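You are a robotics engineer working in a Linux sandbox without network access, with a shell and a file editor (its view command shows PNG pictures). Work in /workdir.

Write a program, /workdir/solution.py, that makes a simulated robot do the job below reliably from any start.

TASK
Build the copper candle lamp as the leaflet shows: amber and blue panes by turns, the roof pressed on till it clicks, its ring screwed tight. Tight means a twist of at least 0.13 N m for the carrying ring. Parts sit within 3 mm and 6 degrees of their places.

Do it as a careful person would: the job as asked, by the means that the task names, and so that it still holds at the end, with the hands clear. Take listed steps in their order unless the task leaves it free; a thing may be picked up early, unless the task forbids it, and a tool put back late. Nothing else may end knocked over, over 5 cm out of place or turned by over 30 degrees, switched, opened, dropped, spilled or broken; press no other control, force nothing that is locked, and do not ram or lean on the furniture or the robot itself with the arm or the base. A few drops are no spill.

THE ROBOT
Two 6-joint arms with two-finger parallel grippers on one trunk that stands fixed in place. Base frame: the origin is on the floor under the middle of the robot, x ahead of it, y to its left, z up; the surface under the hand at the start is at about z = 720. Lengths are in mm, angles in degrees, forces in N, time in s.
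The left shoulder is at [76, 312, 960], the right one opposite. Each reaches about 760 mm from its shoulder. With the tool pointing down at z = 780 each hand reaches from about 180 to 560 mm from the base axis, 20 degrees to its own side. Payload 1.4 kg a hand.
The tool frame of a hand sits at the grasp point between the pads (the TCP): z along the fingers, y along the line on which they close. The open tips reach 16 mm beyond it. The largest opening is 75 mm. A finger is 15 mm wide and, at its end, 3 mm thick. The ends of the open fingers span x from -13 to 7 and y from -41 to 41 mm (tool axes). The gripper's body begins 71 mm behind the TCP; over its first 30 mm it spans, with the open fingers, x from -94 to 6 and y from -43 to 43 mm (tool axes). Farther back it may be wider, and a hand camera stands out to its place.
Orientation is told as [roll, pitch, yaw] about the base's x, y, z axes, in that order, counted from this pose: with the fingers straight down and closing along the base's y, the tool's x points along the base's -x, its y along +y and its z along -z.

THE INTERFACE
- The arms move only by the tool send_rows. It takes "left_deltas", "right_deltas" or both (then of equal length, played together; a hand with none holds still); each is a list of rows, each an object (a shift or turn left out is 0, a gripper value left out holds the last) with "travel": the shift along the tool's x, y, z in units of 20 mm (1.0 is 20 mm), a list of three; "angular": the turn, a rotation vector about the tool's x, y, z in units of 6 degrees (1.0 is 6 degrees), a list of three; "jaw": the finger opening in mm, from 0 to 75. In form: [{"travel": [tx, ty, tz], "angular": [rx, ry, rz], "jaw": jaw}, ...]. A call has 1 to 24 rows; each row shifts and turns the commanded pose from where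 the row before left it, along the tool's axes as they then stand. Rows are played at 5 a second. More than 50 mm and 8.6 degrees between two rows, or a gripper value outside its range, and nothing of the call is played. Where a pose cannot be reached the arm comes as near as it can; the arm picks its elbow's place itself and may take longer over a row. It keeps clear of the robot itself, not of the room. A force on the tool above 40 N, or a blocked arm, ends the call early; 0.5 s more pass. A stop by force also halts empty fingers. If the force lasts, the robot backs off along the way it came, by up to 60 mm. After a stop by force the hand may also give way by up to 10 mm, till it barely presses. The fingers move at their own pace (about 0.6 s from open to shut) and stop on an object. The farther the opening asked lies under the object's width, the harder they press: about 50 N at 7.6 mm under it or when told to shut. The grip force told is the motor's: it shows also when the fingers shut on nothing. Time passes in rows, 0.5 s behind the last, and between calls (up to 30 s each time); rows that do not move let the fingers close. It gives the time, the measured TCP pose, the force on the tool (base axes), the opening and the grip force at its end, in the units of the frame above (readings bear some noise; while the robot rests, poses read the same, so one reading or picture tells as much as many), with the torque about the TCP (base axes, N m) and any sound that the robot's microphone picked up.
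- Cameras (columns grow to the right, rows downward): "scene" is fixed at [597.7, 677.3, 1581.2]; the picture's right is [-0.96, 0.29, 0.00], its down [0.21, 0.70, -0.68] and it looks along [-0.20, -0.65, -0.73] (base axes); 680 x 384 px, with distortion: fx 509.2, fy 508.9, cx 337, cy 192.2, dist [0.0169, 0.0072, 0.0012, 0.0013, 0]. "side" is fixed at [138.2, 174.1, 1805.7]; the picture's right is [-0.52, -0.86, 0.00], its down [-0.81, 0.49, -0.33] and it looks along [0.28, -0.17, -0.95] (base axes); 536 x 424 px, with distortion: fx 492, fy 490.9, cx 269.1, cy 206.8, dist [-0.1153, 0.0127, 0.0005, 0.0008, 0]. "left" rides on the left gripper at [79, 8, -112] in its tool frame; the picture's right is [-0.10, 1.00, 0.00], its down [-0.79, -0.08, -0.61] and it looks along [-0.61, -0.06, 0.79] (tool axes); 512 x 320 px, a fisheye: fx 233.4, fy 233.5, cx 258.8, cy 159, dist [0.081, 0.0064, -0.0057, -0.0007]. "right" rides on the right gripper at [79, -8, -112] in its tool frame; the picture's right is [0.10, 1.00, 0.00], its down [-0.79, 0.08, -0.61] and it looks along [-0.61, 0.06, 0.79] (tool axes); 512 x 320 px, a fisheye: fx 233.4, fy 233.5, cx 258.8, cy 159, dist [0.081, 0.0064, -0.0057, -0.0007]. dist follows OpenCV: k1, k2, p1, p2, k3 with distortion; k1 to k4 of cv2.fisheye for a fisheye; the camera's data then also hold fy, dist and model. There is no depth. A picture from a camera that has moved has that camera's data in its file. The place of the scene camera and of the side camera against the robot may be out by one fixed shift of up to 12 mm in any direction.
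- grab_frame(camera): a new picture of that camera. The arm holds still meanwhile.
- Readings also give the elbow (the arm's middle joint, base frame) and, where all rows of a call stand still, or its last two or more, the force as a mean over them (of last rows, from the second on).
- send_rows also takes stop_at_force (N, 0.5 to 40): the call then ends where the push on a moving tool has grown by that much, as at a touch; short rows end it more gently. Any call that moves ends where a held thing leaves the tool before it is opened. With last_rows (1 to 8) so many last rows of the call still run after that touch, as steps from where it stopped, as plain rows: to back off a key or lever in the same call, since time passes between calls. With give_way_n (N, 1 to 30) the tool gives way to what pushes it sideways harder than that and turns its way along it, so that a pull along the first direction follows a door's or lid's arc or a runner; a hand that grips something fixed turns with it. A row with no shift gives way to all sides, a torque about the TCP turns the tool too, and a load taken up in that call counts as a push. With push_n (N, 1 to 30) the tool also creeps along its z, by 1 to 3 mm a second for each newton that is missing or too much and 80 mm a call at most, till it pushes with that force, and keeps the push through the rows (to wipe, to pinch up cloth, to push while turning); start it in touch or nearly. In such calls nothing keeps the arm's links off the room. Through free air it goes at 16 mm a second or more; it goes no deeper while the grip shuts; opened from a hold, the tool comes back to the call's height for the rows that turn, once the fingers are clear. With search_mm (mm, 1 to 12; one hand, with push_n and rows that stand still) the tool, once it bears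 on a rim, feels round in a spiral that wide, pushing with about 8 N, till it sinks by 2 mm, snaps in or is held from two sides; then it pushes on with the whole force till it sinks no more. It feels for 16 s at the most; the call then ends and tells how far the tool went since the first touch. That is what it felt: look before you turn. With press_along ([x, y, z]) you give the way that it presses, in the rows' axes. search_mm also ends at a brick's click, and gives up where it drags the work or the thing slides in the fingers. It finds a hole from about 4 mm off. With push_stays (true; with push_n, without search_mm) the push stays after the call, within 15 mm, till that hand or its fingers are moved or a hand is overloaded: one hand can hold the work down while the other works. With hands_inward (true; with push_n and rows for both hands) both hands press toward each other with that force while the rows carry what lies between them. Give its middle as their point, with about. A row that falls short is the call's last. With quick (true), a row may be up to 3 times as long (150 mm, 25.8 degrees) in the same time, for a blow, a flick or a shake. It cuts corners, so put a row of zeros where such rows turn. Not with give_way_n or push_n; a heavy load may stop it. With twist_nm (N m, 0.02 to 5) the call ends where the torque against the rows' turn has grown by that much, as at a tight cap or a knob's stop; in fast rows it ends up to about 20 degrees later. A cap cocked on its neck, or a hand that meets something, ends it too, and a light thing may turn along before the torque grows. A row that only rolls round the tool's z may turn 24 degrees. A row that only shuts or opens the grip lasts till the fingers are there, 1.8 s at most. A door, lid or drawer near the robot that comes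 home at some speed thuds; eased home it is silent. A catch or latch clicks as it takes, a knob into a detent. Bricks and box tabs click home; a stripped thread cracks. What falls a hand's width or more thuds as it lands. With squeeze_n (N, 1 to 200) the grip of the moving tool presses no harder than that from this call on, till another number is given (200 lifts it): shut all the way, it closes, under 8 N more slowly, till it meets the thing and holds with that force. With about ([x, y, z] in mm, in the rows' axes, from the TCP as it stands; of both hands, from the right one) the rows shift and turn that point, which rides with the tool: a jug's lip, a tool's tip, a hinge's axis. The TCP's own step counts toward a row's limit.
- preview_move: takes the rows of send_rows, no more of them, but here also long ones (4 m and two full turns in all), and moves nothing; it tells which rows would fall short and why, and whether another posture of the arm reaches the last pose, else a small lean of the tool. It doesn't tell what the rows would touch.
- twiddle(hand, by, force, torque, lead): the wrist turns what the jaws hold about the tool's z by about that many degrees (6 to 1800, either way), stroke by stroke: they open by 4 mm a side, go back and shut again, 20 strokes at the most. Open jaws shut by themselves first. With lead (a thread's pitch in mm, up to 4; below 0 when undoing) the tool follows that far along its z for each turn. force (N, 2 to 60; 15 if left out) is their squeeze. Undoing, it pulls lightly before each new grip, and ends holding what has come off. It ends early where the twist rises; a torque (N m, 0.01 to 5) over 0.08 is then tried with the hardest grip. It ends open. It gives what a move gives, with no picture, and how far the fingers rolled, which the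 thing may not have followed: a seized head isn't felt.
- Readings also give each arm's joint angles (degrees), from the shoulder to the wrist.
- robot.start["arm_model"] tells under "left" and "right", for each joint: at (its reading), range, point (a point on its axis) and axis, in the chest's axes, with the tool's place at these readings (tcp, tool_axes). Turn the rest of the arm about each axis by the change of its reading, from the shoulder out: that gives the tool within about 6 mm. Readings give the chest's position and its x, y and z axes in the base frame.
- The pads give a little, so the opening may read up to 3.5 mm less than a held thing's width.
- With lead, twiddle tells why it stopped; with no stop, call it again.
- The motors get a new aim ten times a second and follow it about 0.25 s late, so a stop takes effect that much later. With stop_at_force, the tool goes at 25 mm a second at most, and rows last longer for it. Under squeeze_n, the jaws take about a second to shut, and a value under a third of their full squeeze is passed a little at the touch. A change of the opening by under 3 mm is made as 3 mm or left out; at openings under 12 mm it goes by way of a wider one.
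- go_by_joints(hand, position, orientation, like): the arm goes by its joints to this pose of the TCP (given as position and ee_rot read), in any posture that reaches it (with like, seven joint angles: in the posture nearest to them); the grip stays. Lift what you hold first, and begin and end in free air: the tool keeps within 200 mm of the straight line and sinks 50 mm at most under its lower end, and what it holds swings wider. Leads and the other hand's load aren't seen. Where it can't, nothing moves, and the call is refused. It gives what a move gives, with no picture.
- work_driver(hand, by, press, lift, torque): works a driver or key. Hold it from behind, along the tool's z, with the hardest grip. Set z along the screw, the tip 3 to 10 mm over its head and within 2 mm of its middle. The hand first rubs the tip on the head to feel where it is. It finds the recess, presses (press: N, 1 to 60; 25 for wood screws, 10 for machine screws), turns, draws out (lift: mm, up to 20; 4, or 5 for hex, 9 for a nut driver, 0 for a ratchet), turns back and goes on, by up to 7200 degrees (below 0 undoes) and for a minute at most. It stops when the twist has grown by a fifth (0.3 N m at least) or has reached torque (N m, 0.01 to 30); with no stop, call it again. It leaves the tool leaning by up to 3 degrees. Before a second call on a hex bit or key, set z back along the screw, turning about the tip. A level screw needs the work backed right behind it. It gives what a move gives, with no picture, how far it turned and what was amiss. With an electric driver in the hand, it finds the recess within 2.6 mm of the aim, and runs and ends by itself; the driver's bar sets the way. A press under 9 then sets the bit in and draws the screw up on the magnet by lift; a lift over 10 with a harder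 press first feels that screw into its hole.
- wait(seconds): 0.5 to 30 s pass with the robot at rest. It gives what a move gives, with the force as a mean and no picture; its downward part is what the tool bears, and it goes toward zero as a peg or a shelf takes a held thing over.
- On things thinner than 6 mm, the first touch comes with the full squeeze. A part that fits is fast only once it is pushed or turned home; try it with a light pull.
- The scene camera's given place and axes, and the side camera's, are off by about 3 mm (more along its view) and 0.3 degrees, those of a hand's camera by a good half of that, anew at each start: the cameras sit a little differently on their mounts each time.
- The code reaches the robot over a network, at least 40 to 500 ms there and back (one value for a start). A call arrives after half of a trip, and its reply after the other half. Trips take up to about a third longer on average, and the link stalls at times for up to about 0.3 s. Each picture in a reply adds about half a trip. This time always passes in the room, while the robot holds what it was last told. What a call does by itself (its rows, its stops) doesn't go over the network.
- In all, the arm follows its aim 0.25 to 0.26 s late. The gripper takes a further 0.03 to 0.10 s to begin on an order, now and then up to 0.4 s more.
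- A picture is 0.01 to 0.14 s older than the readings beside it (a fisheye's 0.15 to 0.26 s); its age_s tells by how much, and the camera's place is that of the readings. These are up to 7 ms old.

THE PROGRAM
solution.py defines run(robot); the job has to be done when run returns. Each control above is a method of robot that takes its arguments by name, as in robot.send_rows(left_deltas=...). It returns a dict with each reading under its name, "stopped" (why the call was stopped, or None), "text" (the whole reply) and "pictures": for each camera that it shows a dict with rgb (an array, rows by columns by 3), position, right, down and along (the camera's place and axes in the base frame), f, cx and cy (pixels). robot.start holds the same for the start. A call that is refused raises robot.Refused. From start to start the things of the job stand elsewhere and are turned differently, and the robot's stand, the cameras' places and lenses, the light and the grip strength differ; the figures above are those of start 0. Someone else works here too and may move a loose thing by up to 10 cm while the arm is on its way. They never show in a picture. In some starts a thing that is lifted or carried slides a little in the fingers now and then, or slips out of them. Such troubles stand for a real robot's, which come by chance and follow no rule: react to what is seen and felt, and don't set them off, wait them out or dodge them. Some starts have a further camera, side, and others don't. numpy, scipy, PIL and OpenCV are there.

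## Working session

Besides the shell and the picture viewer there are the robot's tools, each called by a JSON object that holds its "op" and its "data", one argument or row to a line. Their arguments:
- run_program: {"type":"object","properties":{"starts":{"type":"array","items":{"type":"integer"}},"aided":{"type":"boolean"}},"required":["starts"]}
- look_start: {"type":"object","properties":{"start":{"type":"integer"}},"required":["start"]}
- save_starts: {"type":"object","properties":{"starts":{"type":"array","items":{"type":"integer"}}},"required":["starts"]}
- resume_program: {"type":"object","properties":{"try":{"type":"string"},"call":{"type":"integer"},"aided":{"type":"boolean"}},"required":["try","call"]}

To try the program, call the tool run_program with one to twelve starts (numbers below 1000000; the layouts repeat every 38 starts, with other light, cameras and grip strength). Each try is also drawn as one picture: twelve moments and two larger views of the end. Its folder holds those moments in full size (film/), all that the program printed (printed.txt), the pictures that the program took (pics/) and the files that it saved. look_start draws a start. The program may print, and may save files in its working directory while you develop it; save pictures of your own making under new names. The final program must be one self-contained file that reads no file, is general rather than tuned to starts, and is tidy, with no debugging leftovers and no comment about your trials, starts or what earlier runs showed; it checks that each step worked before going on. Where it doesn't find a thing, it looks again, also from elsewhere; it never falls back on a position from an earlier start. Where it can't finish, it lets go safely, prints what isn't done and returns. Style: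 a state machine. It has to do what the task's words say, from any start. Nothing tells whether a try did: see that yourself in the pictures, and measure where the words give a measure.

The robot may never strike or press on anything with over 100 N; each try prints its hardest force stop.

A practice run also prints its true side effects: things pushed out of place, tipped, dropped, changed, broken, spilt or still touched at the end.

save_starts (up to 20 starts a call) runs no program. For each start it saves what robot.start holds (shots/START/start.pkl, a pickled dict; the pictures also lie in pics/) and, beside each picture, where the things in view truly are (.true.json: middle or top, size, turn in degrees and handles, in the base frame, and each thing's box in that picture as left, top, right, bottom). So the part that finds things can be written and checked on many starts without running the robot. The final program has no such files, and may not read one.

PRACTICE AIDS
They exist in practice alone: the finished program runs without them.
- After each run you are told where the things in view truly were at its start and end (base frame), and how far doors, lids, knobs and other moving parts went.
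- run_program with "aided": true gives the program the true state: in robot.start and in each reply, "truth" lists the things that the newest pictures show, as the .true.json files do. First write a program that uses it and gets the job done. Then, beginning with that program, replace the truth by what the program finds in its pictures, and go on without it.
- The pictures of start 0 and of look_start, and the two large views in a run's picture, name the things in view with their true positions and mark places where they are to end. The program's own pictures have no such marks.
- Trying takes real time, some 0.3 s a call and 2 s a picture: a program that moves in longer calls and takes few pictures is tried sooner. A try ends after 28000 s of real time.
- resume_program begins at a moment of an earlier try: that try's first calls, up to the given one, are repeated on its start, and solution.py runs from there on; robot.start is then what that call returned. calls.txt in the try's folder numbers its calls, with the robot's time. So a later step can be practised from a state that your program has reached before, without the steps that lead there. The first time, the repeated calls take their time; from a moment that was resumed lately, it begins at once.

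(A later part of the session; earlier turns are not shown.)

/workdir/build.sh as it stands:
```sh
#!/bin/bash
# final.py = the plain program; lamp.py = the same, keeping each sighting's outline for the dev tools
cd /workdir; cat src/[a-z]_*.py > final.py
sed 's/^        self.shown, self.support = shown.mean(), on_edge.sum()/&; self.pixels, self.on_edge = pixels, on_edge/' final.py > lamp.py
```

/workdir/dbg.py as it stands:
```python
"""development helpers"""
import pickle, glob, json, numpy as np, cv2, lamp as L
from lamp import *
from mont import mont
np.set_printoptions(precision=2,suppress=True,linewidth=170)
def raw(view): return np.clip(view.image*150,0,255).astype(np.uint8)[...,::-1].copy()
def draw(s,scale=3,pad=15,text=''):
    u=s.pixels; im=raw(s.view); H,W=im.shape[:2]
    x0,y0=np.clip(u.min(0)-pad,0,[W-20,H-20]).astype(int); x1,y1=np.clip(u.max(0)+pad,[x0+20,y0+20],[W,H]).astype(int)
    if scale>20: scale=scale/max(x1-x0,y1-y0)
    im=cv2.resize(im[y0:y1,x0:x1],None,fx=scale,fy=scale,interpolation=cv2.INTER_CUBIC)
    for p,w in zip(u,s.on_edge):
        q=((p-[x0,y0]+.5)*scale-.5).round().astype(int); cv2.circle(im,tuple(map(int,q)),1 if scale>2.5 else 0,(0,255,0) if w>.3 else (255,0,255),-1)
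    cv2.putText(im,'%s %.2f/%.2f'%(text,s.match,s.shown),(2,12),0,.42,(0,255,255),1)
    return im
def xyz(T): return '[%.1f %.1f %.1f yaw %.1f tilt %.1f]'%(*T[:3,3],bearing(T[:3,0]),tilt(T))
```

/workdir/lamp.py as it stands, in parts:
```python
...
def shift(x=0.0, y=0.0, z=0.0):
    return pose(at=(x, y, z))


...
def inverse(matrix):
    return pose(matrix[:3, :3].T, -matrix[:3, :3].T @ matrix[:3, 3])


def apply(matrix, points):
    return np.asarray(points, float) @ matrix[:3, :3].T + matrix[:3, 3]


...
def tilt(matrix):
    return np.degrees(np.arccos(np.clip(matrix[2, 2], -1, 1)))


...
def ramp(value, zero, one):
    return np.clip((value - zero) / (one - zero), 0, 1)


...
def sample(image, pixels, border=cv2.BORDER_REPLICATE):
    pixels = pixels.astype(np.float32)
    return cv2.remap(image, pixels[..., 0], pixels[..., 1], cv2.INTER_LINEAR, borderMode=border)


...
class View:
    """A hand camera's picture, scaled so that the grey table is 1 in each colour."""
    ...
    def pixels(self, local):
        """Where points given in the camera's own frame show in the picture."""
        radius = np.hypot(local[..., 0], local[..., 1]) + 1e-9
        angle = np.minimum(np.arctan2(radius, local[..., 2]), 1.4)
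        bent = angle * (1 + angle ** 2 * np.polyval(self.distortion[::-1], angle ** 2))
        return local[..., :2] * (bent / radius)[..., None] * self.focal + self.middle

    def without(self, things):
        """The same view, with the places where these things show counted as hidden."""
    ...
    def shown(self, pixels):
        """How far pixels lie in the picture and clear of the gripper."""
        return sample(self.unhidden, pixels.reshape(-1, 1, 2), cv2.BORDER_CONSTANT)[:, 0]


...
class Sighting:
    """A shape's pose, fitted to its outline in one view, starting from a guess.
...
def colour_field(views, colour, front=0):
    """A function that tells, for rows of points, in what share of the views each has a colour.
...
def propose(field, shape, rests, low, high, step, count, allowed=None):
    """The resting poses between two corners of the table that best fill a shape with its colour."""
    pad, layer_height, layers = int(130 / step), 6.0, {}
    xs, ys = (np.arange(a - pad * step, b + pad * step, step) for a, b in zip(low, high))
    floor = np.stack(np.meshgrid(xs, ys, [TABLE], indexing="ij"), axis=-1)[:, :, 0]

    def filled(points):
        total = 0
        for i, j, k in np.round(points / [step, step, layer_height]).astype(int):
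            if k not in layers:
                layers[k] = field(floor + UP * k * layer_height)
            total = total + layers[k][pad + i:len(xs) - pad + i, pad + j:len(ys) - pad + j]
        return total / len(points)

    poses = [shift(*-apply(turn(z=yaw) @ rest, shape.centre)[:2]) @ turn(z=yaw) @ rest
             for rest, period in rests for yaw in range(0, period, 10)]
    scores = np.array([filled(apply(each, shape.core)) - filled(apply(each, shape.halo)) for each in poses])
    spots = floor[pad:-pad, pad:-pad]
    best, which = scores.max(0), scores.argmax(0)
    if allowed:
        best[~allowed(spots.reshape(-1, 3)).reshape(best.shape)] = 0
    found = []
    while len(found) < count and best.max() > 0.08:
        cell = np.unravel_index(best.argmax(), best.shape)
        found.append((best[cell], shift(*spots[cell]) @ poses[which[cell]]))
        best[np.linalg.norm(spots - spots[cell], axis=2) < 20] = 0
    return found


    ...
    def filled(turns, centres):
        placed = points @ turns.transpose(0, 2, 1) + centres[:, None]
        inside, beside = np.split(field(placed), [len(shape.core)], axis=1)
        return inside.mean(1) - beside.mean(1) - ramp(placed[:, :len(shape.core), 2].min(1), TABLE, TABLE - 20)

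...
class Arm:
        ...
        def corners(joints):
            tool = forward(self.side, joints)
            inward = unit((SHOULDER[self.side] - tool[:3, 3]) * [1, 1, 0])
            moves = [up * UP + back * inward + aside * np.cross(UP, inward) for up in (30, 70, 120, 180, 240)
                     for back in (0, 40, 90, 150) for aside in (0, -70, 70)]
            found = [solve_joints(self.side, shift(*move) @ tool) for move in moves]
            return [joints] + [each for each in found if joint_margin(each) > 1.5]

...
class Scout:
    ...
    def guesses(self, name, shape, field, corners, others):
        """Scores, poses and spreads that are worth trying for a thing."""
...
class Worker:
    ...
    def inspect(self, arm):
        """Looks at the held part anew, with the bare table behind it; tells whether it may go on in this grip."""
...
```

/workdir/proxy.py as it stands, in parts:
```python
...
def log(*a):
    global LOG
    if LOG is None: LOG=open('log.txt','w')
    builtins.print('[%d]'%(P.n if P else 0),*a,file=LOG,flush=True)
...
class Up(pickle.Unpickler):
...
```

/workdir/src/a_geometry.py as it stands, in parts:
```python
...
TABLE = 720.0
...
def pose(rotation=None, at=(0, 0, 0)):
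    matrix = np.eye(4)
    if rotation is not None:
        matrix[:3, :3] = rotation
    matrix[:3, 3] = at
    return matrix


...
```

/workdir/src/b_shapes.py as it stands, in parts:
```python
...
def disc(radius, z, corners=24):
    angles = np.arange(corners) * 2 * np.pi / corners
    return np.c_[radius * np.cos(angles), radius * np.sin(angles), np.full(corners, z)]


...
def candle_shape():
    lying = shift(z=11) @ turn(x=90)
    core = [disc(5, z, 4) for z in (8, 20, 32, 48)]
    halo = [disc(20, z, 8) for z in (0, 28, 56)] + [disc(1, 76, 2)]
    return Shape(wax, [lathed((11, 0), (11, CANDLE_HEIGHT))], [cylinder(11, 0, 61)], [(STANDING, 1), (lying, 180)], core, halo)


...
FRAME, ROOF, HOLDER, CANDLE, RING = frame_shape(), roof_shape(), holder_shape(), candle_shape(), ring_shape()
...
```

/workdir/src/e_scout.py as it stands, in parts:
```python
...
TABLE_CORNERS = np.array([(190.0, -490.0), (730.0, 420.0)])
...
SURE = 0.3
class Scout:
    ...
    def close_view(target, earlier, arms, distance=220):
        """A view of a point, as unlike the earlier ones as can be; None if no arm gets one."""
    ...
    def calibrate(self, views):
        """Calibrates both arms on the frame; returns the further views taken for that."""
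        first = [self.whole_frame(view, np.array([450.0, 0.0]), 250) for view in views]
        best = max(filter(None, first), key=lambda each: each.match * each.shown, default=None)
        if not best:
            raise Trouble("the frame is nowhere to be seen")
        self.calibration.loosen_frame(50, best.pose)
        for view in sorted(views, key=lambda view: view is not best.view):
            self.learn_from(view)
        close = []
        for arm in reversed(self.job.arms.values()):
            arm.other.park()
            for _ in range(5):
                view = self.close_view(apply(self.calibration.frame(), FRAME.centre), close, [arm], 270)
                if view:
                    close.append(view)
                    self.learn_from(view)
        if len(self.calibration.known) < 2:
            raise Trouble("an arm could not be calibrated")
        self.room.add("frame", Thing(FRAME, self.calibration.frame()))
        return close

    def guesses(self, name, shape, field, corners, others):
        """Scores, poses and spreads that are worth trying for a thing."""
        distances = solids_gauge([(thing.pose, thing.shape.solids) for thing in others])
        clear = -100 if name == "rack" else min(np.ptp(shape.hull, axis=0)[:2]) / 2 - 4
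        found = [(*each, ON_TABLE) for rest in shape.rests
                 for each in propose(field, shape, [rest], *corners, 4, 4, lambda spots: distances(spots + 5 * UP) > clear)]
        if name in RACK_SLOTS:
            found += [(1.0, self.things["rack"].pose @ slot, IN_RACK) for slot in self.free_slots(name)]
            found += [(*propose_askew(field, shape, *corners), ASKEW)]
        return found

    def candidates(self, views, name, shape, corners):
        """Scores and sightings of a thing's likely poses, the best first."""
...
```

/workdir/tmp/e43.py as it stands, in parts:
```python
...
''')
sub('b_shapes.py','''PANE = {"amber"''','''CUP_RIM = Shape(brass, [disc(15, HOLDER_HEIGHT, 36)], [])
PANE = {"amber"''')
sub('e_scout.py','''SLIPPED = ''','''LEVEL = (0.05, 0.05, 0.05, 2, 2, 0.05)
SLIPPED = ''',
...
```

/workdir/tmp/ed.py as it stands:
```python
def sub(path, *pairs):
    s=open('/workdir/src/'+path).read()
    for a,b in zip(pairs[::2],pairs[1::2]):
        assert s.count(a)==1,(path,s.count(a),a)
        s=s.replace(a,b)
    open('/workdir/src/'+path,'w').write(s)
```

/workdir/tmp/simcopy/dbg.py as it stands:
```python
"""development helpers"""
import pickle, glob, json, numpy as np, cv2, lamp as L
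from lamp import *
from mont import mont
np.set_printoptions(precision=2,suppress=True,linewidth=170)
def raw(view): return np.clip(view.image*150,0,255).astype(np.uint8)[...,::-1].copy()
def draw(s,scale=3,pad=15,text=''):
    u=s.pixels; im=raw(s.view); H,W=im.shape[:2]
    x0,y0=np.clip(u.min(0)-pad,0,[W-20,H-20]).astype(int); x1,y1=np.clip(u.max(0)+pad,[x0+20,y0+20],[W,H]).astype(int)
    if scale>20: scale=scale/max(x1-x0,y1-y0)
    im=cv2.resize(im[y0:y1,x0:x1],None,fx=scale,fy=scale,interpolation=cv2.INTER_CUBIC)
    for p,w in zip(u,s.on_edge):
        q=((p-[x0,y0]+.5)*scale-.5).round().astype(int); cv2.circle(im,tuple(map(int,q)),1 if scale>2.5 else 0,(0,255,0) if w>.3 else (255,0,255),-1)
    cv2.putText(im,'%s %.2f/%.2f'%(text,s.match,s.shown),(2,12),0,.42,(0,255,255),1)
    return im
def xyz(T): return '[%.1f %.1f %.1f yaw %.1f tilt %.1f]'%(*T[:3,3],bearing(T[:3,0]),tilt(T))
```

View /workdir/tmp/m.png

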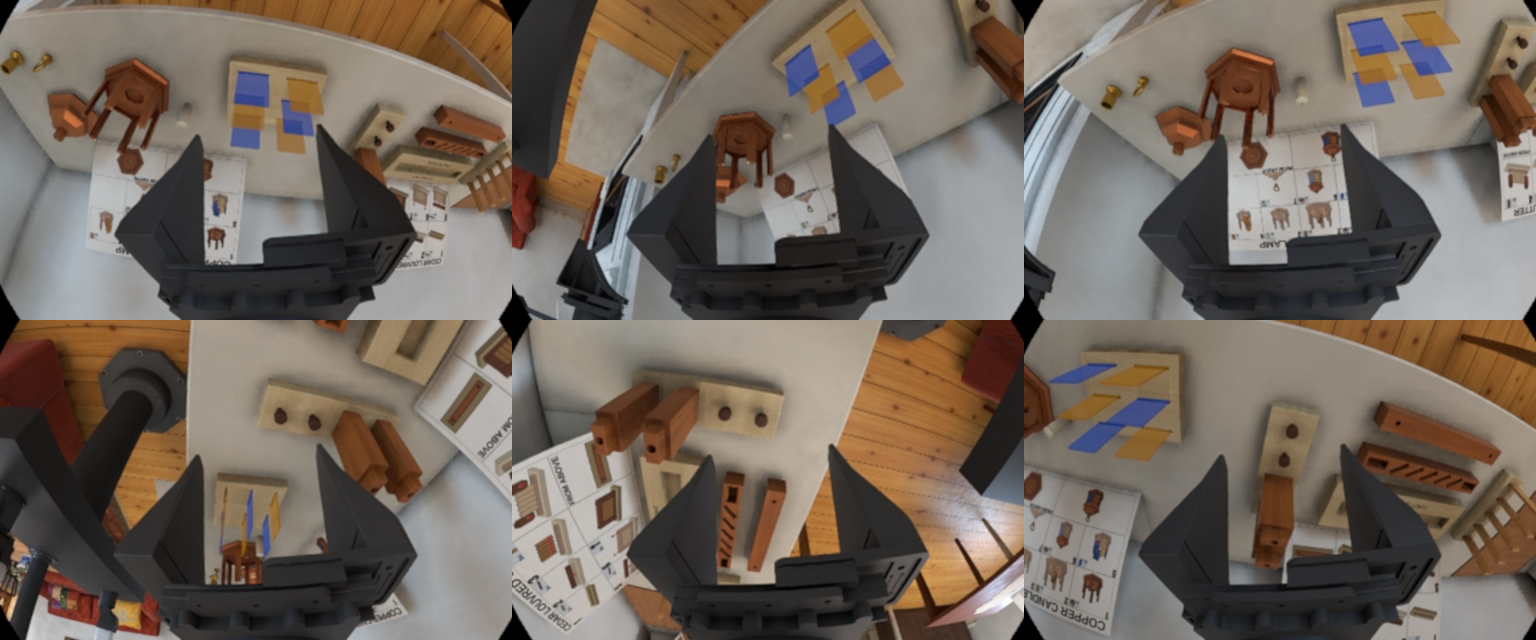

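```bash
cd /workdir; cat > t102.py <<'E'
from proxy import *
import sys
def load(run):
    job,pics,first=Up(open(f'/workdir/tmp/sv_{run}.pkl','rb')).load()
    views=[View(side,p,job.calibration) for i,side,p in pics if i<=first]
    T=job.things['candle'].pose if 'candle' in job.things and run[4:] not in('start107','start69') else shift(557,0,TABLE)
    for k in [k for k in job.things if k=='candle']: del job.things[k]
    return job,views,T
RUNS=sorted(os.path.basename(p)[3:-4] for p in glob.glob('/workdir/tmp/sv_*.pkl'))
if __name__=='__main__':
  for run in RUNS:
    job,views,T=load(run); ys=[];gs=[]
    for v in views:
        v=v.without(job.things.values()); u=v.pixels(apply(inverse(v.camera)@T,CANDLE.core)); s=v.shown(u)>.9
        c=sample(v.image,u[:,None])[:,0][s]+.02
        ys+=list(np.log((c[:,0]+2*c[:,1])/(3*c[:,2]))); gs+=list(c[:,1])
    print(run,np.percentile(ys,[5,25,50,75,95]),np.percentile(gs,[5,25,50,75,95]))
E
python3 -W ignore t102.py
```

```text
038_start60 [0.04 0.07 0.09 0.11 0.13] [0.68 0.77 0.84 0.93 1.2 ]
038_start61 [0.04 0.06 0.08 0.1  0.12] [0.7  0.81 0.91 1.04 1.2 ]
038_start62 [-0.01 -0.    0.    0.01  0.02] [0.95 1.03 1.04 1.05 1.06]
038_start63 [0.04 0.06 0.08 0.1  0.13] [0.68 0.74 0.81 0.91 1.19]
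038_start64 [0.04 0.06 0.08 0.1  0.13] [0.7  0.78 0.84 1.02 1.16]
038_start65 [0.04 0.06 0.08 0.1  0.13] [0.68 0.75 0.8  0.91 1.18]
040_start66 [0.02 0.05 0.07 0.09 0.11] [0.7  0.84 0.94 1.04 1.26]
040_start67 [0.03 0.08 0.11 0.13 0.15] [0.65 0.74 0.82 0.94 1.23]
040_start68 [0.04 0.06 0.08 0.1  0.12] [0.7  0.78 0.86 0.94 1.2 ]
040_start69 [0.   0.02 0.03 0.05 0.08] [0.71 0.81 0.93 1.03 1.22]
040_start70 [0.03 0.05 0.08 0.1  0.16] [0.71 0.81 0.89 1.   1.27]
040_start71 [0.04 0.06 0.09 0.12 0.15] [0.68 0.76 0.83 0.98 1.25]
040_start72 [0.05 0.07 0.09 0.11 0.14] [0.69 0.78 0.84 0.96 1.19]
040_start73 [0.04 0.05 0.08 0.1  0.13] [0.66 0.77 0.85 1.04 1.24]
040_start74 [0.05 0.06 0.07 0.09 0.11] [0.71 0.83 0.89 1.12 1.3 ]
040_start75 [0.02 0.05 0.07 0.1  0.13] [0.69 0.78 0.88 1.1  1.23]
040_start91 [0.02 0.06 0.09 0.11 0.13] [0.69 0.81 0.9  1.02 1.28]
040_start93 [0.03 0.05 0.08 0.09 0.11] [0.73 0.86 0.94 1.03 1.25]
044_start76 [0.03 0.05 0.08 0.11 0.13] [0.69 0.78 0.86 1.09 1.22]
044_start77 [0.04 0.06 0.09 0.11 0.14] [0.66 0.72 0.8  0.89 1.2 ]
044_start78 [0.04 0.06 0.1  0.13 0.15] [0.68 0.76 0.83 1.06 1.19]
044_start79 [0.03 0.05 0.06 0.09 0.12] [0.66 0.78 0.88 1.12 1.24]
044_start80 [0.05 0.07 0.09 0.11 0.14] [0.71 0.83 0.92 1.2  1.31]
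044_start81 [0.04 0.06 0.08 0.1  0.12] [0.69 0.78 0.85 1.08 1.21]
044_start82 [0.05 0.07 0.08 0.1  0.12] [0.65 0.7  0.75 0.96 1.11]
044_start83 [0.02 0.06 0.09 0.11 0.13] [0.7  0.81 0.89 1.02 1.25]
044_start84 [0.02 0.06 0.09 0.12 0.14] [0.68 0.75 0.82 0.94 1.21]
044_start85 [0.04 0.06 0.09 0.12 0.15] [0.68 0.76 0.82 1.   1.17]
044_start86 [0.04 0.05 0.08 0.1  0.12] [0.69 0.79 0.87 1.1  1.24]
044_start87 [0.02 0.05 0.09 0.12 0.15] [0.72 0.82 0.89 1.03 1.23]
046_start102 [0.04 0.06 0.08 0.1  0.13] [0.68 0.77 0.83 1.02 1.18]
046_start103 [0.04 0.08 0.1  0.12 0.15] [0.66 0.75 0.79 0.9  1.16]
046_start104 [0.03 0.05 0.06 0.08 0.1 ] [0.7  0.84 0.94 1.04 1.25]
046_start105 [0.03 0.09 0.12 0.14 0.17] [0.66 0.76 0.84 0.95 1.25]
046_start106 [0.05 0.07 0.09 0.11 0.13] [0.69 0.79 0.88 0.98 1.21]
046_start107 [-0.    0.01  0.02  0.04  0.07] [0.66 0.79 0.91 1.04 1.24]
046_start108 [0.02 0.05 0.08 0.1  0.13] [0.69 0.81 0.9  1.06 1.32]
046_start109 [0.03 0.07 0.09 0.12 0.14] [0.67 0.74 0.82 0.97 1.22]
046_start110 [0.04 0.08 0.1  0.11 0.14] [0.69 0.78 0.84 0.91 1.17]
046_start111 [0.03 0.06 0.08 0.11 0.13] [0.66 0.76 0.83 1.05 1.2 ]
046_start88 [0.05 0.07 0.1  0.12 0.15] [0.7  0.79 0.89 1.02 1.17]
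046_start89 [0.03 0.05 0.07 0.1  0.12] [0.68 0.78 0.87 1.02 1.26]
```

```bash
cd /workdir; cat tmp/replay.txt | tail -4; cat > t103.py <<'E'
from t102 import *
def mk(lo,hi,a,b):
    def f(image):
        red, green, blue_ = np.moveaxis(image, -1, 0) + 0.02
        yellow = np.log((red + 2 * green) / (3 * blue_))
        likeness = ramp(yellow, lo, hi) + ramp(green, 1.06, 1.25) * ramp(yellow, -0.02, 0.03)
        return np.minimum(likeness, 1) * ramp(yellow, a, b) * ramp(green, 0.5, 0.65) * ramp(red / green, 1.3, 1.2)
    return f
V=[wax,mk(.015,.1,.24,.17),mk(.01,.06,.24,.17),mk(.005,.05,.22,.15)]
k=int(sys.argv[1])
for run in RUNS[k::2]:
    if run=='038_start62': continue
    job,views,T=load(run); others=list(job.things.values()); vs=[v.without(others) for v in views]; out=[]
    for col in V:
        g=job.scout.guesses('candle',CANDLE,colour_field(vs,col),TABLE_CORNERS,others)
        d=[np.linalg.norm((apply(p,CANDLE.centre)-T[:3,3])[:2]) for s,p,_ in g]
        t=max([s for (s,p,_),e in zip(g,d) if e<8 and tilt(p)<10],default=0)
        f=max([s for (s,p,_),e in zip(g,d) if e>70],default=0)
        out.append('%.2f/%.2f'%(t,f))
    print(run,*out,flush=True)
E
(python3 -W ignore t103.py 0 > tmp/a0.txt & python3 -W ignore t103.py 1 > tmp/a1.txt; wait); sort tmp/a0.txt tmp/a1.txt
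```

```text
046_start110 593 251
046_start111 639 292
046_start88 537 211
046_start89 524 210
038_start60 0.67/0.40 0.67/0.40 0.72/0.53 0.69/0.51
038_start61 0.65/0.43 0.65/0.44 0.71/0.50 0.69/0.52
038_start63 0.63/0.29 0.63/0.29 0.68/0.36 0.65/0.36
038_start64 0.64/0.29 0.64/0.29 0.00/0.40 0.00/0.44
038_start65 0.66/0.23 0.66/0.23 0.70/0.35 0.67/0.37
040_start66 0.50/0.28 0.50/0.28 0.55/0.35 0.50/0.37
040_start67 0.58/0.27 0.58/0.27 0.52/0.38 0.46/0.45
040_start68 0.64/0.19 0.64/0.19 0.72/0.29 0.69/0.35
040_start69 0.36/0.50 0.36/0.58 0.49/0.58 0.52/0.61
040_start70 0.62/0.11 0.62/0.09 0.68/0.32 0.65/0.37
040_start71 0.68/0.16 0.68/0.16 0.69/0.26 0.65/0.32
040_start72 0.70/0.16 0.70/0.14 0.71/0.33 0.67/0.39
040_start73 0.64/0.47 0.64/0.44 0.70/0.50 0.67/0.52
040_start74 0.63/0.24 0.64/0.21 0.73/0.31 0.70/0.39
040_start75 0.62/0.18 0.62/0.18 0.70/0.30 0.67/0.32
040_start91 0.64/0.24 0.64/0.16 0.65/0.29 0.62/0.36
040_start93 0.64/0.19 0.64/0.19 0.70/0.24 0.67/0.31
044_start76 0.68/0.47 0.68/0.48 0.73/0.53 0.71/0.55
044_start77 0.65/0.25 0.65/0.25 0.68/0.46 0.64/0.49
044_start78 0.67/0.16 0.67/0.16 0.65/0.37 0.60/0.40
044_start79 0.66/0.27 0.66/0.25 0.71/0.33 0.69/0.35
044_start80 0.67/0.49 0.67/0.47 0.75/0.47 0.73/0.49
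044_start81 0.65/0.44 0.65/0.45 0.71/0.52 0.69/0.55
044_start82 0.63/0.27 0.63/0.27 0.68/0.37 0.65/0.41
044_start83 0.66/0.25 0.66/0.23 0.71/0.38 0.67/0.44
044_start84 0.66/0.23 0.66/0.21 0.68/0.36 0.64/0.43
044_start85 0.69/0.27 0.70/0.27 0.72/0.38 0.70/0.39
044_start86 0.67/0.22 0.67/0.19 0.72/0.28 0.70/0.32
044_start87 0.63/0.44 0.63/0.44 0.68/0.50 0.65/0.53
046_start102 0.64/0.30 0.64/0.30 0.71/0.43 0.70/0.46
046_start103 0.68/0.25 0.68/0.25 0.68/0.38 0.65/0.37
046_start104 0.47/0.27 0.47/0.27 0.53/0.36 0.49/0.40
046_start105 0.60/0.29 0.59/0.29 0.52/0.36 0.45/0.40
046_start106 0.68/0.22 0.68/0.22 0.73/0.31 0.71/0.35
046_start107 0.00/0.50 0.00/0.59 0.00/0.59 0.00/0.64
046_start108 0.65/0.19 0.65/0.19 0.73/0.34 0.70/0.36
046_start109 0.66/0.15 0.66/0.15 0.68/0.26 0.63/0.27
046_start110 0.69/0.26 0.69/0.26 0.71/0.43 0.68/0.46
046_start111 0.64/0.48 0.64/0.47 0.70/0.54 0.67/0.59
046_start88 0.69/0.20 0.70/0.20 0.76/0.40 0.75/0.44
046_start89 0.61/0.27 0.61/0.27 0.66/0.30 0.62/0.30
```

```bash
cd /workdir; cat > t104.py <<'E'
from t102 import *
import inspect
src=inspect.getsource(L.propose).replace('- filled(apply(each, shape.halo))','- W[0]*filled(apply(each, shape.halo))')
W=L.W=[1]; exec(src,L.__dict__)
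def mk(lo,hi,a,b):
    def f(image):
        red, green, blue_ = np.moveaxis(image, -1, 0) + 0.02
        yellow = np.log((red + 2 * green) / (3 * blue_))
        likeness = ramp(yellow, lo, hi) + ramp(green, 1.06, 1.25) * ramp(yellow, -0.02, 0.03)
        return np.minimum(likeness, 1) * ramp(yellow, a, b) * ramp(green, 0.5, 0.65) * ramp(red / green, 1.3, 1.2)
    return f
V=[(wax,1),(wax,2),(wax,3),(mk(.01,.07,.36,.26),2),(mk(.01,.07,.5,.4),2)]
k=int(sys.argv[1])
for run in RUNS[k::2]:
    if run=='038_start62': continue
    job,views,T=load(run); others=list(job.things.values()); vs=[v.without(others) for v in views]; out=[]
    for col,w in V:
        W[0]=w
        g=job.scout.guesses('candle',CANDLE,colour_field(vs,col),TABLE_CORNERS,others)
        d=[np.linalg.norm((apply(p,CANDLE.centre)-T[:3,3])[:2]) for s,p,_ in g]
        t=max([s for (s,p,_),e in zip(g,d) if e<10 and tilt(p)<10],default=0)
        f=max([s for (s,p,_),e in zip(g,d) if e>70 and tilt(p)<10],default=0)
        f2=max([s for (s,p,_),e in zip(g,d) if e>70 and tilt(p)>10],default=0)
        out.append('%.2f/%.2f/%.2f '%(t,f,f2))
    print(run,*out,flush=True)
E
(python3 -W ignore t104.py 0 > tmp/a0.txt & python3 -W ignore t104.py 1 > tmp/a1.txt; wait); sort tmp/a0.txt tmp/a1.txt
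```

```text
038_start60 0.67/0.29/0.40  0.50/0.11/0.14  0.33/0.00/0.00  0.50/0.11/0.17  0.50/0.11/0.17 
038_start61 0.65/0.43/0.42  0.47/0.17/0.22  0.29/0.00/0.00  0.47/0.13/0.18  0.47/0.14/0.18 
038_start63 0.63/0.25/0.29  0.45/0.09/0.00  0.29/0.00/0.08  0.45/0.09/0.11  0.45/0.09/0.11 
038_start64 0.64/0.22/0.29  0.47/0.15/0.10  0.32/0.10/0.08  0.52/0.14/0.11  0.52/0.13/0.12 
038_start65 0.66/0.17/0.23  0.50/0.09/0.09  0.33/0.00/0.00  0.48/0.09/0.09  0.48/0.00/0.09 
040_start66 0.50/0.22/0.28  0.27/0.11/0.18  0.00/0.00/0.13  0.22/0.12/0.19  0.22/0.13/0.20 
040_start67 0.58/0.25/0.27  0.31/0.09/0.13  0.00/0.00/0.09  0.17/0.11/0.11  0.17/0.11/0.12 
040_start68 0.64/0.18/0.19  0.48/0.10/0.10  0.31/0.08/0.09  0.49/0.12/0.11  0.49/0.12/0.11 
040_start69 0.36/0.41/0.50  0.27/0.15/0.24  0.18/0.00/0.09  0.33/0.13/0.19  0.33/0.13/0.20 
040_start70 0.62/0.11/0.00  0.46/0.08/0.11  0.30/0.00/0.09  0.46/0.09/0.11  0.46/0.08/0.11 
040_start71 0.68/0.16/0.00  0.49/0.09/0.00  0.29/0.00/0.09  0.45/0.11/0.13  0.45/0.11/0.13 
040_start72 0.70/0.16/0.00  0.52/0.10/0.10  0.34/0.00/0.08  0.48/0.10/0.11  0.48/0.10/0.11 
040_start73 0.64/0.45/0.47  0.49/0.20/0.23  0.34/0.00/0.00  0.50/0.16/0.16  0.50/0.16/0.16 
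040_start74 0.63/0.16/0.24  0.47/0.12/0.20  0.32/0.10/0.17  0.51/0.12/0.21  0.50/0.14/0.20 
040_start75 0.62/0.16/0.18  0.47/0.12/0.10  0.31/0.09/0.00  0.48/0.10/0.10  0.48/0.10/0.12 
040_start91 0.64/0.17/0.24  0.44/0.00/0.12  0.26/0.00/0.00  0.41/0.09/0.14  0.41/0.09/0.14 
040_start93 0.64/0.16/0.19  0.48/0.09/0.12  0.32/0.00/0.00  0.48/0.09/0.13  0.48/0.09/0.14 
044_start76 0.68/0.47/0.43  0.51/0.12/0.20  0.34/0.00/0.08  0.51/0.12/0.14  0.51/0.12/0.14 
044_start77 0.65/0.22/0.25  0.47/0.08/0.00  0.30/0.00/0.00  0.44/0.09/0.10  0.44/0.09/0.10 
044_start78 0.67/0.16/0.00  0.47/0.00/0.12  0.28/0.00/0.11  0.40/0.00/0.13  0.40/0.00/0.13 
044_start79 0.66/0.27/0.22  0.52/0.00/0.12  0.38/0.00/0.10  0.52/0.08/0.13  0.52/0.00/0.13 
044_start80 0.67/0.49/0.42  0.49/0.15/0.20  0.31/0.00/0.13  0.52/0.13/0.18  0.52/0.13/0.18 
044_start81 0.65/0.44/0.43  0.49/0.19/0.21  0.34/0.00/0.10  0.49/0.15/0.16  0.49/0.15/0.16 
044_start82 0.63/0.00/0.27  0.46/0.00/0.09  0.29/0.00/0.00  0.45/0.11/0.11  0.45/0.11/0.12 
044_start83 0.66/0.19/0.25  0.50/0.10/0.15  0.33/0.00/0.00  0.49/0.13/0.18  0.49/0.12/0.18 
044_start84 0.66/0.20/0.23  0.47/0.00/0.13  0.29/0.00/0.00  0.45/0.08/0.16  0.45/0.09/0.13 
044_start85 0.69/0.27/0.27  0.49/0.18/0.17  0.30/0.10/0.09  0.48/0.17/0.17  0.48/0.17/0.17 
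044_start86 0.67/0.22/0.00  0.51/0.16/0.13  0.35/0.09/0.09  0.51/0.16/0.17  0.51/0.18/0.16 
044_start87 0.63/0.38/0.44  0.45/0.12/0.21  0.27/0.00/0.11  0.45/0.11/0.17  0.44/0.11/0.16 
046_start102 0.64/0.22/0.30  0.47/0.14/0.11  0.34/0.08/0.09  0.51/0.13/0.11  0.51/0.13/0.14 
046_start103 0.68/0.20/0.25  0.50/0.10/0.14  0.32/0.00/0.11  0.46/0.08/0.15  0.46/0.08/0.15 
046_start104 0.47/0.24/0.27  0.23/0.11/0.13  0.00/0.00/0.00  0.19/0.13/0.13  0.19/0.13/0.14 
046_start105 0.60/0.22/0.29  0.31/0.00/0.15  0.00/0.00/0.08  0.18/0.00/0.14  0.18/0.00/0.14 
046_start106 0.68/0.22/0.22  0.50/0.11/0.12  0.33/0.08/0.08  0.50/0.13/0.11  0.50/0.13/0.11 
046_start107 0.00/0.41/0.50  0.23/0.16/0.16  0.15/0.12/0.09  0.31/0.15/0.18  0.31/0.15/0.18 
046_start108 0.65/0.13/0.19  0.48/0.00/0.10  0.32/0.00/0.09  0.52/0.00/0.11  0.52/0.00/0.11 
046_start109 0.66/0.15/0.00  0.48/0.08/0.10  0.29/0.00/0.08  0.44/0.08/0.10  0.44/0.08/0.12 
046_start110 0.69/0.19/0.26  0.51/0.13/0.00  0.34/0.11/0.11  0.49/0.13/0.14  0.48/0.14/0.14 
046_start111 0.64/0.47/0.48  0.46/0.20/0.24  0.30/0.00/0.09  0.48/0.19/0.18  0.48/0.19/0.18 
046_start88 0.69/0.16/0.20  0.51/0.00/0.14  0.34/0.00/0.11  0.52/0.08/0.15  0.50/0.09/0.15 
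046_start89 0.61/0.26/0.27  0.43/0.11/0.09  0.25/0.00/0.00  0.41/0.12/0.11  0.41/0.12/0.12 
```

```bash
cd /workdir; cat > t104.py <<'E'
from t102 import *
import inspect
src=inspect.getsource(L.propose).replace('- filled(apply(each, shape.halo))','- filled(apply(each, shape.halo),W[0])').replace('def filled(points)','def filled(points,w=0)').replace('total = total + layers[k][pad + i:len(xs) - pad + i, pad + j:len(ys) - pad + j]','x=layers[k][pad + i:len(xs) - pad + i, pad + j:len(ys) - pad + j]; total = total + x + w*np.maximum(x-.3,0)')
W=L.W=[1]; exec(src,L.__dict__)
def mk(lo,hi,a,b):
    def f(image):
        red, green, blue_ = np.moveaxis(image, -1, 0) + 0.02
        yellow = np.log((red + 2 * green) / (3 * blue_))
        likeness = ramp(yellow, lo, hi) + ramp(green, 1.06, 1.25) * ramp(yellow, -0.02, 0.03)
        return np.minimum(likeness, 1) * ramp(yellow, a, b) * ramp(green, 0.5, 0.65) * ramp(red / green, 1.3, 1.2)
    return f
c0=CANDLE.core; c1=np.vstack([disc(5,z,4) for z in (8,24,40,50,55)])
V=[(wax,3,c0),(wax,3,c1),(wax,2,c1),(mk(.01,.08,.36,.26),3,c1)]
k=int(sys.argv[1])
for run in RUNS[k::2]:
    if run=='038_start62': continue
    job,views,T=load(run); others=list(job.things.values()); vs=[v.without(others) for v in views]; out=[]
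    for col,w,c in V:
        W[0]=w; CANDLE.core=c
        g=job.scout.guesses('candle',CANDLE,colour_field(vs,col),TABLE_CORNERS,others)
        d=[np.linalg.norm((apply(p,CANDLE.centre)-T[:3,3])[:2]) for s,p,_ in g]
        t=max([s for (s,p,_),e in zip(g,d) if e<10 and tilt(p)<10],default=0)
        f=max([s for (s,p,_),e in zip(g,d) if e>70 and tilt(p)<10],default=0)
        f2=max([s for (s,p,_),e in zip(g,d) if e>70 and tilt(p)>10],default=0)
        f3=max([s for (s,p,_),e in zip(g,d) if e<=70 and tilt(p)>10],default=0)
        out.append('%.2f/%.2f/%.2f/%.2f '%(t,f,f2,f3))
    print(run,*out,flush=True)
E
(python3 -W ignore t104.py 0 > tmp/a0.txt & python3 -W ignore t104.py 1 > tmp/a1.txt; wait); sort tmp/a0.txt tmp/a1.txt
```

```text
038_start60 0.62/0.15/0.25/0.36  0.59/0.14/0.20/0.31  0.61/0.14/0.24/0.31  0.59/0.15/0.23/0.33 
038_start61 0.60/0.20/0.31/0.34  0.61/0.15/0.33/0.30  0.62/0.17/0.36/0.30  0.62/0.17/0.30/0.29 
038_start63 0.48/0.20/0.21/0.32  0.47/0.18/0.22/0.30  0.52/0.18/0.22/0.34  0.48/0.18/0.24/0.28 
038_start64 0.57/0.19/0.20/0.37  0.51/0.19/0.22/0.30  0.53/0.19/0.24/0.34  0.54/0.18/0.22/0.32 
038_start65 0.52/0.15/0.00/0.36  0.48/0.16/0.00/0.31  0.53/0.17/0.00/0.34  0.47/0.16/0.16/0.29 
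040_start66 0.36/0.20/0.23/0.23  0.39/0.16/0.21/0.21  0.44/0.16/0.21/0.22  0.31/0.17/0.22/0.18 
040_start67 0.34/0.17/0.24/0.23  0.30/0.14/0.25/0.17  0.37/0.14/0.27/0.24  0.20/0.15/0.26/0.00 
040_start68 0.62/0.16/0.17/0.38  0.61/0.13/0.16/0.28  0.61/0.13/0.00/0.29  0.63/0.16/0.00/0.29 
040_start69 0.35/0.22/0.32/0.22  0.40/0.16/0.34/0.00  0.40/0.16/0.38/0.00  0.43/0.16/0.31/0.00 
040_start70 0.60/0.11/0.15/0.34  0.59/0.13/0.00/0.29  0.60/0.13/0.00/0.31  0.58/0.14/0.00/0.31 
040_start71 0.54/0.15/0.00/0.36  0.52/0.13/0.00/0.32  0.57/0.13/0.00/0.34  0.49/0.16/0.17/0.32 
040_start72 0.66/0.16/0.17/0.37  0.62/0.18/0.00/0.34  0.64/0.18/0.00/0.34  0.61/0.17/0.23/0.35 
040_start73 0.55/0.23/0.32/0.36  0.51/0.14/0.28/0.34  0.54/0.14/0.35/0.38  0.53/0.17/0.25/0.32 
040_start74 0.52/0.15/0.24/0.32  0.56/0.14/0.23/0.32  0.60/0.14/0.23/0.35  0.57/0.15/0.24/0.32 
040_start75 0.59/0.16/0.16/0.35  0.57/0.16/0.16/0.28  0.58/0.16/0.16/0.30  0.56/0.15/0.00/0.31 
040_start91 0.58/0.16/0.21/0.36  0.57/0.18/0.22/0.29  0.58/0.20/0.22/0.30  0.51/0.17/0.24/0.29 
040_start93 0.55/0.16/0.00/0.34  0.53/0.15/0.00/0.25  0.57/0.15/0.00/0.29  0.49/0.15/0.20/0.24 
044_start76 0.66/0.18/0.27/0.39  0.61/0.14/0.32/0.32  0.62/0.15/0.34/0.33  0.61/0.18/0.29/0.34 
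044_start77 0.51/0.14/0.00/0.37  0.48/0.14/0.00/0.33  0.52/0.15/0.00/0.34  0.46/0.14/0.19/0.32 
044_start78 0.54/0.12/0.19/0.38  0.51/0.12/0.00/0.31  0.55/0.12/0.00/0.32  0.48/0.14/0.19/0.29 
044_start79 0.62/0.18/0.21/0.37  0.61/0.14/0.21/0.34  0.62/0.16/0.21/0.37  0.61/0.13/0.23/0.34 
044_start80 0.62/0.23/0.30/0.32  0.65/0.18/0.31/0.30  0.67/0.18/0.33/0.32  0.65/0.19/0.28/0.31 
044_start81 0.57/0.26/0.33/0.35  0.55/0.18/0.28/0.33  0.57/0.20/0.32/0.36  0.55/0.17/0.24/0.33 
044_start82 0.45/0.18/0.20/0.41  0.42/0.16/0.19/0.37  0.47/0.16/0.00/0.42  0.47/0.15/0.20/0.34 
044_start83 0.64/0.19/0.23/0.38  0.60/0.13/0.23/0.27  0.61/0.13/0.24/0.29  0.61/0.15/0.26/0.27 
044_start84 0.59/0.20/0.22/0.36  0.56/0.16/0.21/0.29  0.58/0.16/0.00/0.31  0.54/0.17/0.23/0.28 
044_start85 0.57/0.27/0.27/0.34  0.54/0.20/0.24/0.29  0.58/0.20/0.25/0.34  0.54/0.20/0.24/0.29 
044_start86 0.64/0.22/0.19/0.36  0.63/0.15/0.00/0.30  0.65/0.15/0.00/0.33  0.62/0.17/0.21/0.32 
044_start87 0.62/0.18/0.30/0.35  0.57/0.13/0.28/0.27  0.58/0.13/0.32/0.30  0.57/0.15/0.26/0.25 
046_start102 0.57/0.20/0.24/0.37  0.54/0.18/0.22/0.32  0.56/0.18/0.25/0.36  0.55/0.20/0.20/0.32 
046_start103 0.52/0.15/0.17/0.38  0.47/0.14/0.00/0.32  0.52/0.14/0.00/0.34  0.45/0.14/0.00/0.29 
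046_start104 0.32/0.21/0.20/0.18  0.37/0.14/0.17/0.20  0.42/0.15/0.17/0.20  0.28/0.17/0.21/0.16 
046_start105 0.33/0.14/0.26/0.24  0.28/0.13/0.25/0.16  0.37/0.13/0.26/0.23  0.17/0.16/0.23/0.00 
046_start106 0.65/0.16/0.18/0.38  0.65/0.14/0.22/0.30  0.66/0.14/0.00/0.31  0.66/0.16/0.20/0.31 
046_start107 0.31/0.26/0.28/0.00  0.38/0.22/0.31/0.00  0.38/0.22/0.32/0.00  0.43/0.22/0.27/0.00 
046_start108 0.63/0.13/0.19/0.36  0.62/0.12/0.18/0.31  0.62/0.12/0.00/0.32  0.61/0.14/0.21/0.33 
046_start109 0.53/0.15/0.00/0.38  0.49/0.13/0.00/0.34  0.53/0.13/0.00/0.35  0.48/0.16/0.00/0.32 
046_start110 0.64/0.19/0.26/0.37  0.61/0.15/0.24/0.33  0.63/0.15/0.24/0.33  0.60/0.15/0.28/0.35 
046_start111 0.52/0.22/0.32/0.35  0.49/0.16/0.30/0.31  0.51/0.16/0.37/0.35  0.51/0.17/0.27/0.31 
046_start88 0.60/0.15/0.00/0.41  0.57/0.14/0.00/0.34  0.60/0.14/0.00/0.36  0.59/0.15/0.20/0.35 
046_start89 0.53/0.16/0.15/0.29  0.51/0.13/0.00/0.26  0.54/0.14/0.00/0.28  0.47/0.16/0.15/0.25 
```

```bash
cd /workdir; cd tmp; cat ed.py; python3 - <<'E'
from ed import sub
sub('b_shapes.py','core = [disc(5, z, 4) for z in (8, 20, 32, 48)]','core = [disc(5, z, 4) for z in (8, 24, 40, 50, 55)]')
sub('e_scout.py','''        """Scores, poses and spreads that are worth trying for a thing."""
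''','''        """Scores, poses and spreads that are worth trying for a thing; the candle stands until it has been handled."""
        rests = shape.rests[:1] if shape is CANDLE and name not in self.things else shape.rests
''','for rest in shape.rests\n                 for each in propose','for rest in rests\n                 for each in propose',
'''        close = []
        for _ in range(4):
            found = self.candidates(views + close, name, shape, corners)
            score, best = found[0] if found else (0, None)
            target = apply(best.pose, shape.centre) if best else np.r_[corners.mean(0), TABLE]
            rivals = [other for other, each in found if np.linalg.norm(apply(each.pose, shape.centre) - target) > 8
                      or abs(each.pose[:3, 2] @ best.pose[:3, 2]) < 0.9]
            if score > SURE and best.match > 0.5 and max(rivals, default=0) < 0.8 * score:
                return best.pose
            close += filter(None, [self.close_view(target, close, self.job.arms.values())])
        return best.pose if best and best.match > 0.5 else None
''','''        close, visited = [], []
        while True:
            found = self.candidates(views + close, name, shape, corners)
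            score, best = found[0] if found else (0, None)
            rivals = [other for other, each in found if np.linalg.norm(apply(each.pose - best.pose, shape.centre)) > 8
                      or abs(each.pose[:3, 2] @ best.pose[:3, 2]) < 0.9]
            if len(visited) == 4 or (score > SURE and best.match > 0.5 and max(rivals, default=0) < 0.8 * score):
                return best.pose if best and best.match > 0.5 else None
            spots = [apply(each.pose, shape.centre) for other, each in found if other >= 0.6 * score]
            visited.append(min(spots, key=lambda spot: sum(np.linalg.norm(spot - earlier) < 40 for earlier in visited),
                               default=np.r_[corners.mean(0), TABLE]))
            close += filter(None, [self.close_view(visited[-1], close, self.job.arms.values())])
''')
E
cd ..; grep -n -A3 "^def apply" src/a_geometry.py; ./build.sh; cat > t105.py <<'E'
from t102 import *
k=int(sys.argv[1])
for run in RUNS[k::2]:
    if run=='038_start62': continue
    job,views,T=load(run)
    f=job.scout.candidates(views,'candle',CANDLE,TABLE_CORNERS)
E
cat >> t105.py <<'E'
    print(run,' '.join('%.2f(%.2f,%d)'%(s,b.match,np.linalg.norm((b.pose-T)[:2,3])) for s,b in f[:3]),flush=True)
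E
(python3 -W ignore t105.py 0 > tmp/a0.txt & python3 -W ignore t105.py 1 > tmp/a1.txt; wait); grep -hv cand tmp/a0.txt tmp/a1.txt | sort
```

```text
def sub(path, *pairs):
    s=open('/workdir/src/'+path).read()
    for a,b in zip(pairs[::2],pairs[1::2]):
        assert s.count(a)==1,(path,s.count(a),a)
        s=s.replace(a,b)
    open('/workdir/src/'+path,'w').write(s)
59:def apply(matrix, points):
60-    return np.asarray(points, float) @ matrix[:3, :3].T + matrix[:3, 3]
61-
62-
038_start60 0.36(0.65,4) 0.02(0.09,329)
038_start61 0.34(0.66,0) 0.12(0.46,460) 0.09(0.38,446)
038_start63 0.45(0.78,4) 0.09(0.38,14) 0.04(0.46,496)
038_start64 0.45(0.79,1) 0.07(0.34,349) 0.07(0.47,326)
038_start65 0.42(0.74,0) 0.11(0.65,6) 0.10(0.54,15)
040_start66 0.37(0.79,1) 0.05(0.49,346) 0.05(0.46,311)
040_start67 0.31(0.73,0) 0.11(0.63,5) 0.04(0.23,237)
040_start68 0.42(0.82,1) 0.04(0.42,312) 0.02(0.20,380)
040_start69 0.13(0.37,407) 0.11(0.38,402) 0.09(0.36,3)
040_start70 0.36(0.66,0) 0.02(0.15,323) 0.02(0.25,317)
040_start71 0.48(0.78,0) 0.07(0.30,20) 0.02(0.15,232)
040_start72 0.49(0.80,1) 0.02(0.36,419) 0.02(0.23,309)
040_start73 0.41(0.75,1) 0.13(0.42,261) 0.09(0.35,246)
040_start74 0.44(0.66,0) 0.09(0.36,13) 0.05(0.44,23)
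040_start75 0.43(0.72,1) 0.05(0.40,16) 0.03(0.43,429)
040_start91 0.34(0.56,1) 0.06(0.39,9) 0.05(0.41,376)
040_start93 0.39(0.61,1) 0.11(0.63,6) 0.00(0.01,39)
044_start76 0.43(0.75,1) 0.11(0.34,316) 0.08(0.34,314)
044_start77 0.40(0.77,0) 0.06(0.37,21) 0.02(0.09,282)
044_start78 0.38(0.61,2) 0.06(0.73,1) 0.05(0.36,20)
044_start79 0.48(0.76,0) 0.05(0.47,12) 0.04(0.23,239)
044_start80 0.49(0.80,0) 0.18(0.45,357) 0.08(0.33,402)
044_start81 0.38(0.67,1) 0.13(0.40,285) 0.07(0.34,299)
044_start82 0.36(0.66,0) 0.21(0.66,0) 0.06(0.32,21)
044_start83 0.45(0.84,1) 0.02(0.33,216) 0.02(0.27,150)
044_start84 0.44(0.75,1) 0.04(0.23,329) 0.03(0.35,15)
044_start85 0.41(0.79,0) 0.10(0.64,6) 0.04(0.22,423)
044_start86 0.46(0.72,0) 0.05(0.41,338) 0.05(0.29,346)
044_start87 0.32(0.80,0) 0.10(0.32,494) 0.08(0.38,501)
046_start102 0.42(0.79,1) 0.18(0.78,1) 0.07(0.48,331)
046_start103 0.41(0.72,1) 0.11(0.69,1) 0.10(0.56,12)
046_start104 0.36(0.73,1) 0.03(0.28,162) 0.03(0.26,85)
046_start105 0.37(0.79,0) 0.13(0.67,8) 0.08(0.47,15)
046_start106 0.43(0.81,0) 0.04(0.43,316) 0.03(0.21,286)
046_start107 0.13(0.73,1) 0.10(0.37,410) 0.09(0.27,399)
046_start108 0.44(0.74,0) 0.05(0.69,0) 0.02(0.28,310)
046_start109 0.44(0.78,2) 0.08(0.35,18) 0.03(0.20,235)
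046_start110 0.45(0.62,4) 0.04(0.41,197) 0.02(0.34,418)
046_start111 0.40(0.75,1) 0.11(0.36,259) 0.07(0.35,232)
046_start88 0.53(0.87,0) 0.16(0.87,0) 0.05(0.77,3)
046_start89 0.37(0.69,0) 0.02(0.10,205) 0.01(0.03,207)
```

```bash
cd /workdir; cat > t106.py <<'E'
from t102 import *
tiles=[]
for run in ('040_start69','046_start107'):
    job,pics,first=Up(open(f'/workdir/tmp/sv_{run}.pkl','rb')).load()
    job,views,T=load(run); others=list(job.things.values()); vs=[v.without(others) for v in views]
    for s,g,_ in job.scout.guesses('candle',CANDLE,colour_field(vs,wax),TABLE_CORNERS,others):
        near=sorted(vs,key=lambda v:gap(v.camera,g)[0]); S=[x for x in (Sighting(v,CANDLE,g,ON_TABLE) for v in near[:9]) if x.shown>.4]
        print(run,'%.2f'%s,g[:2,3],' '.join('%.2f@%d(%d,%d)'%(x.match,gap(x.view.camera,g)[0],*x.pose[:2,3]) for x in S[:7]))
        if np.linalg.norm(g[:2,3]-[557,0])<12: tiles+=[cv2.resize(draw(x,300),(230,300)) for x in S[:6]]
cv2.imwrite('tmp/m.png',np.vstack([np.hstack(tiles[:6]),np.hstack(tiles[6:12])]))
E
python3 -W ignore t106.py
```

```text
040_start69 0.40 [558.   6.] 0.20@279(557,4) 0.36@291(555,2) 0.24@301(558,5) 0.15@317(555,4) 0.59@323(557,0) 0.51@329(558,0) 0.55@338(558,1)
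040_start69 0.38 [478. 402.] 0.37@519(481,400)
040_start69 0.35 [558. 398.] 0.38@493(558,402)
040_start69 0.34 [470. 382.] 0.23@508(474,389)
046_start107 0.38 [558.   6.] 0.73@270(558,0) 0.11@280(560,2) 0.29@291(553,5) 0.18@304(558,6) 0.51@318(555,2) 0.48@329(556,2) 0.52@331(557,2)
046_start107 0.38 [474. 398.] 
046_start107 0.36 [474. 418.] 
046_start107 0.35 [554. 398.] 0.32@491(556,403)
```

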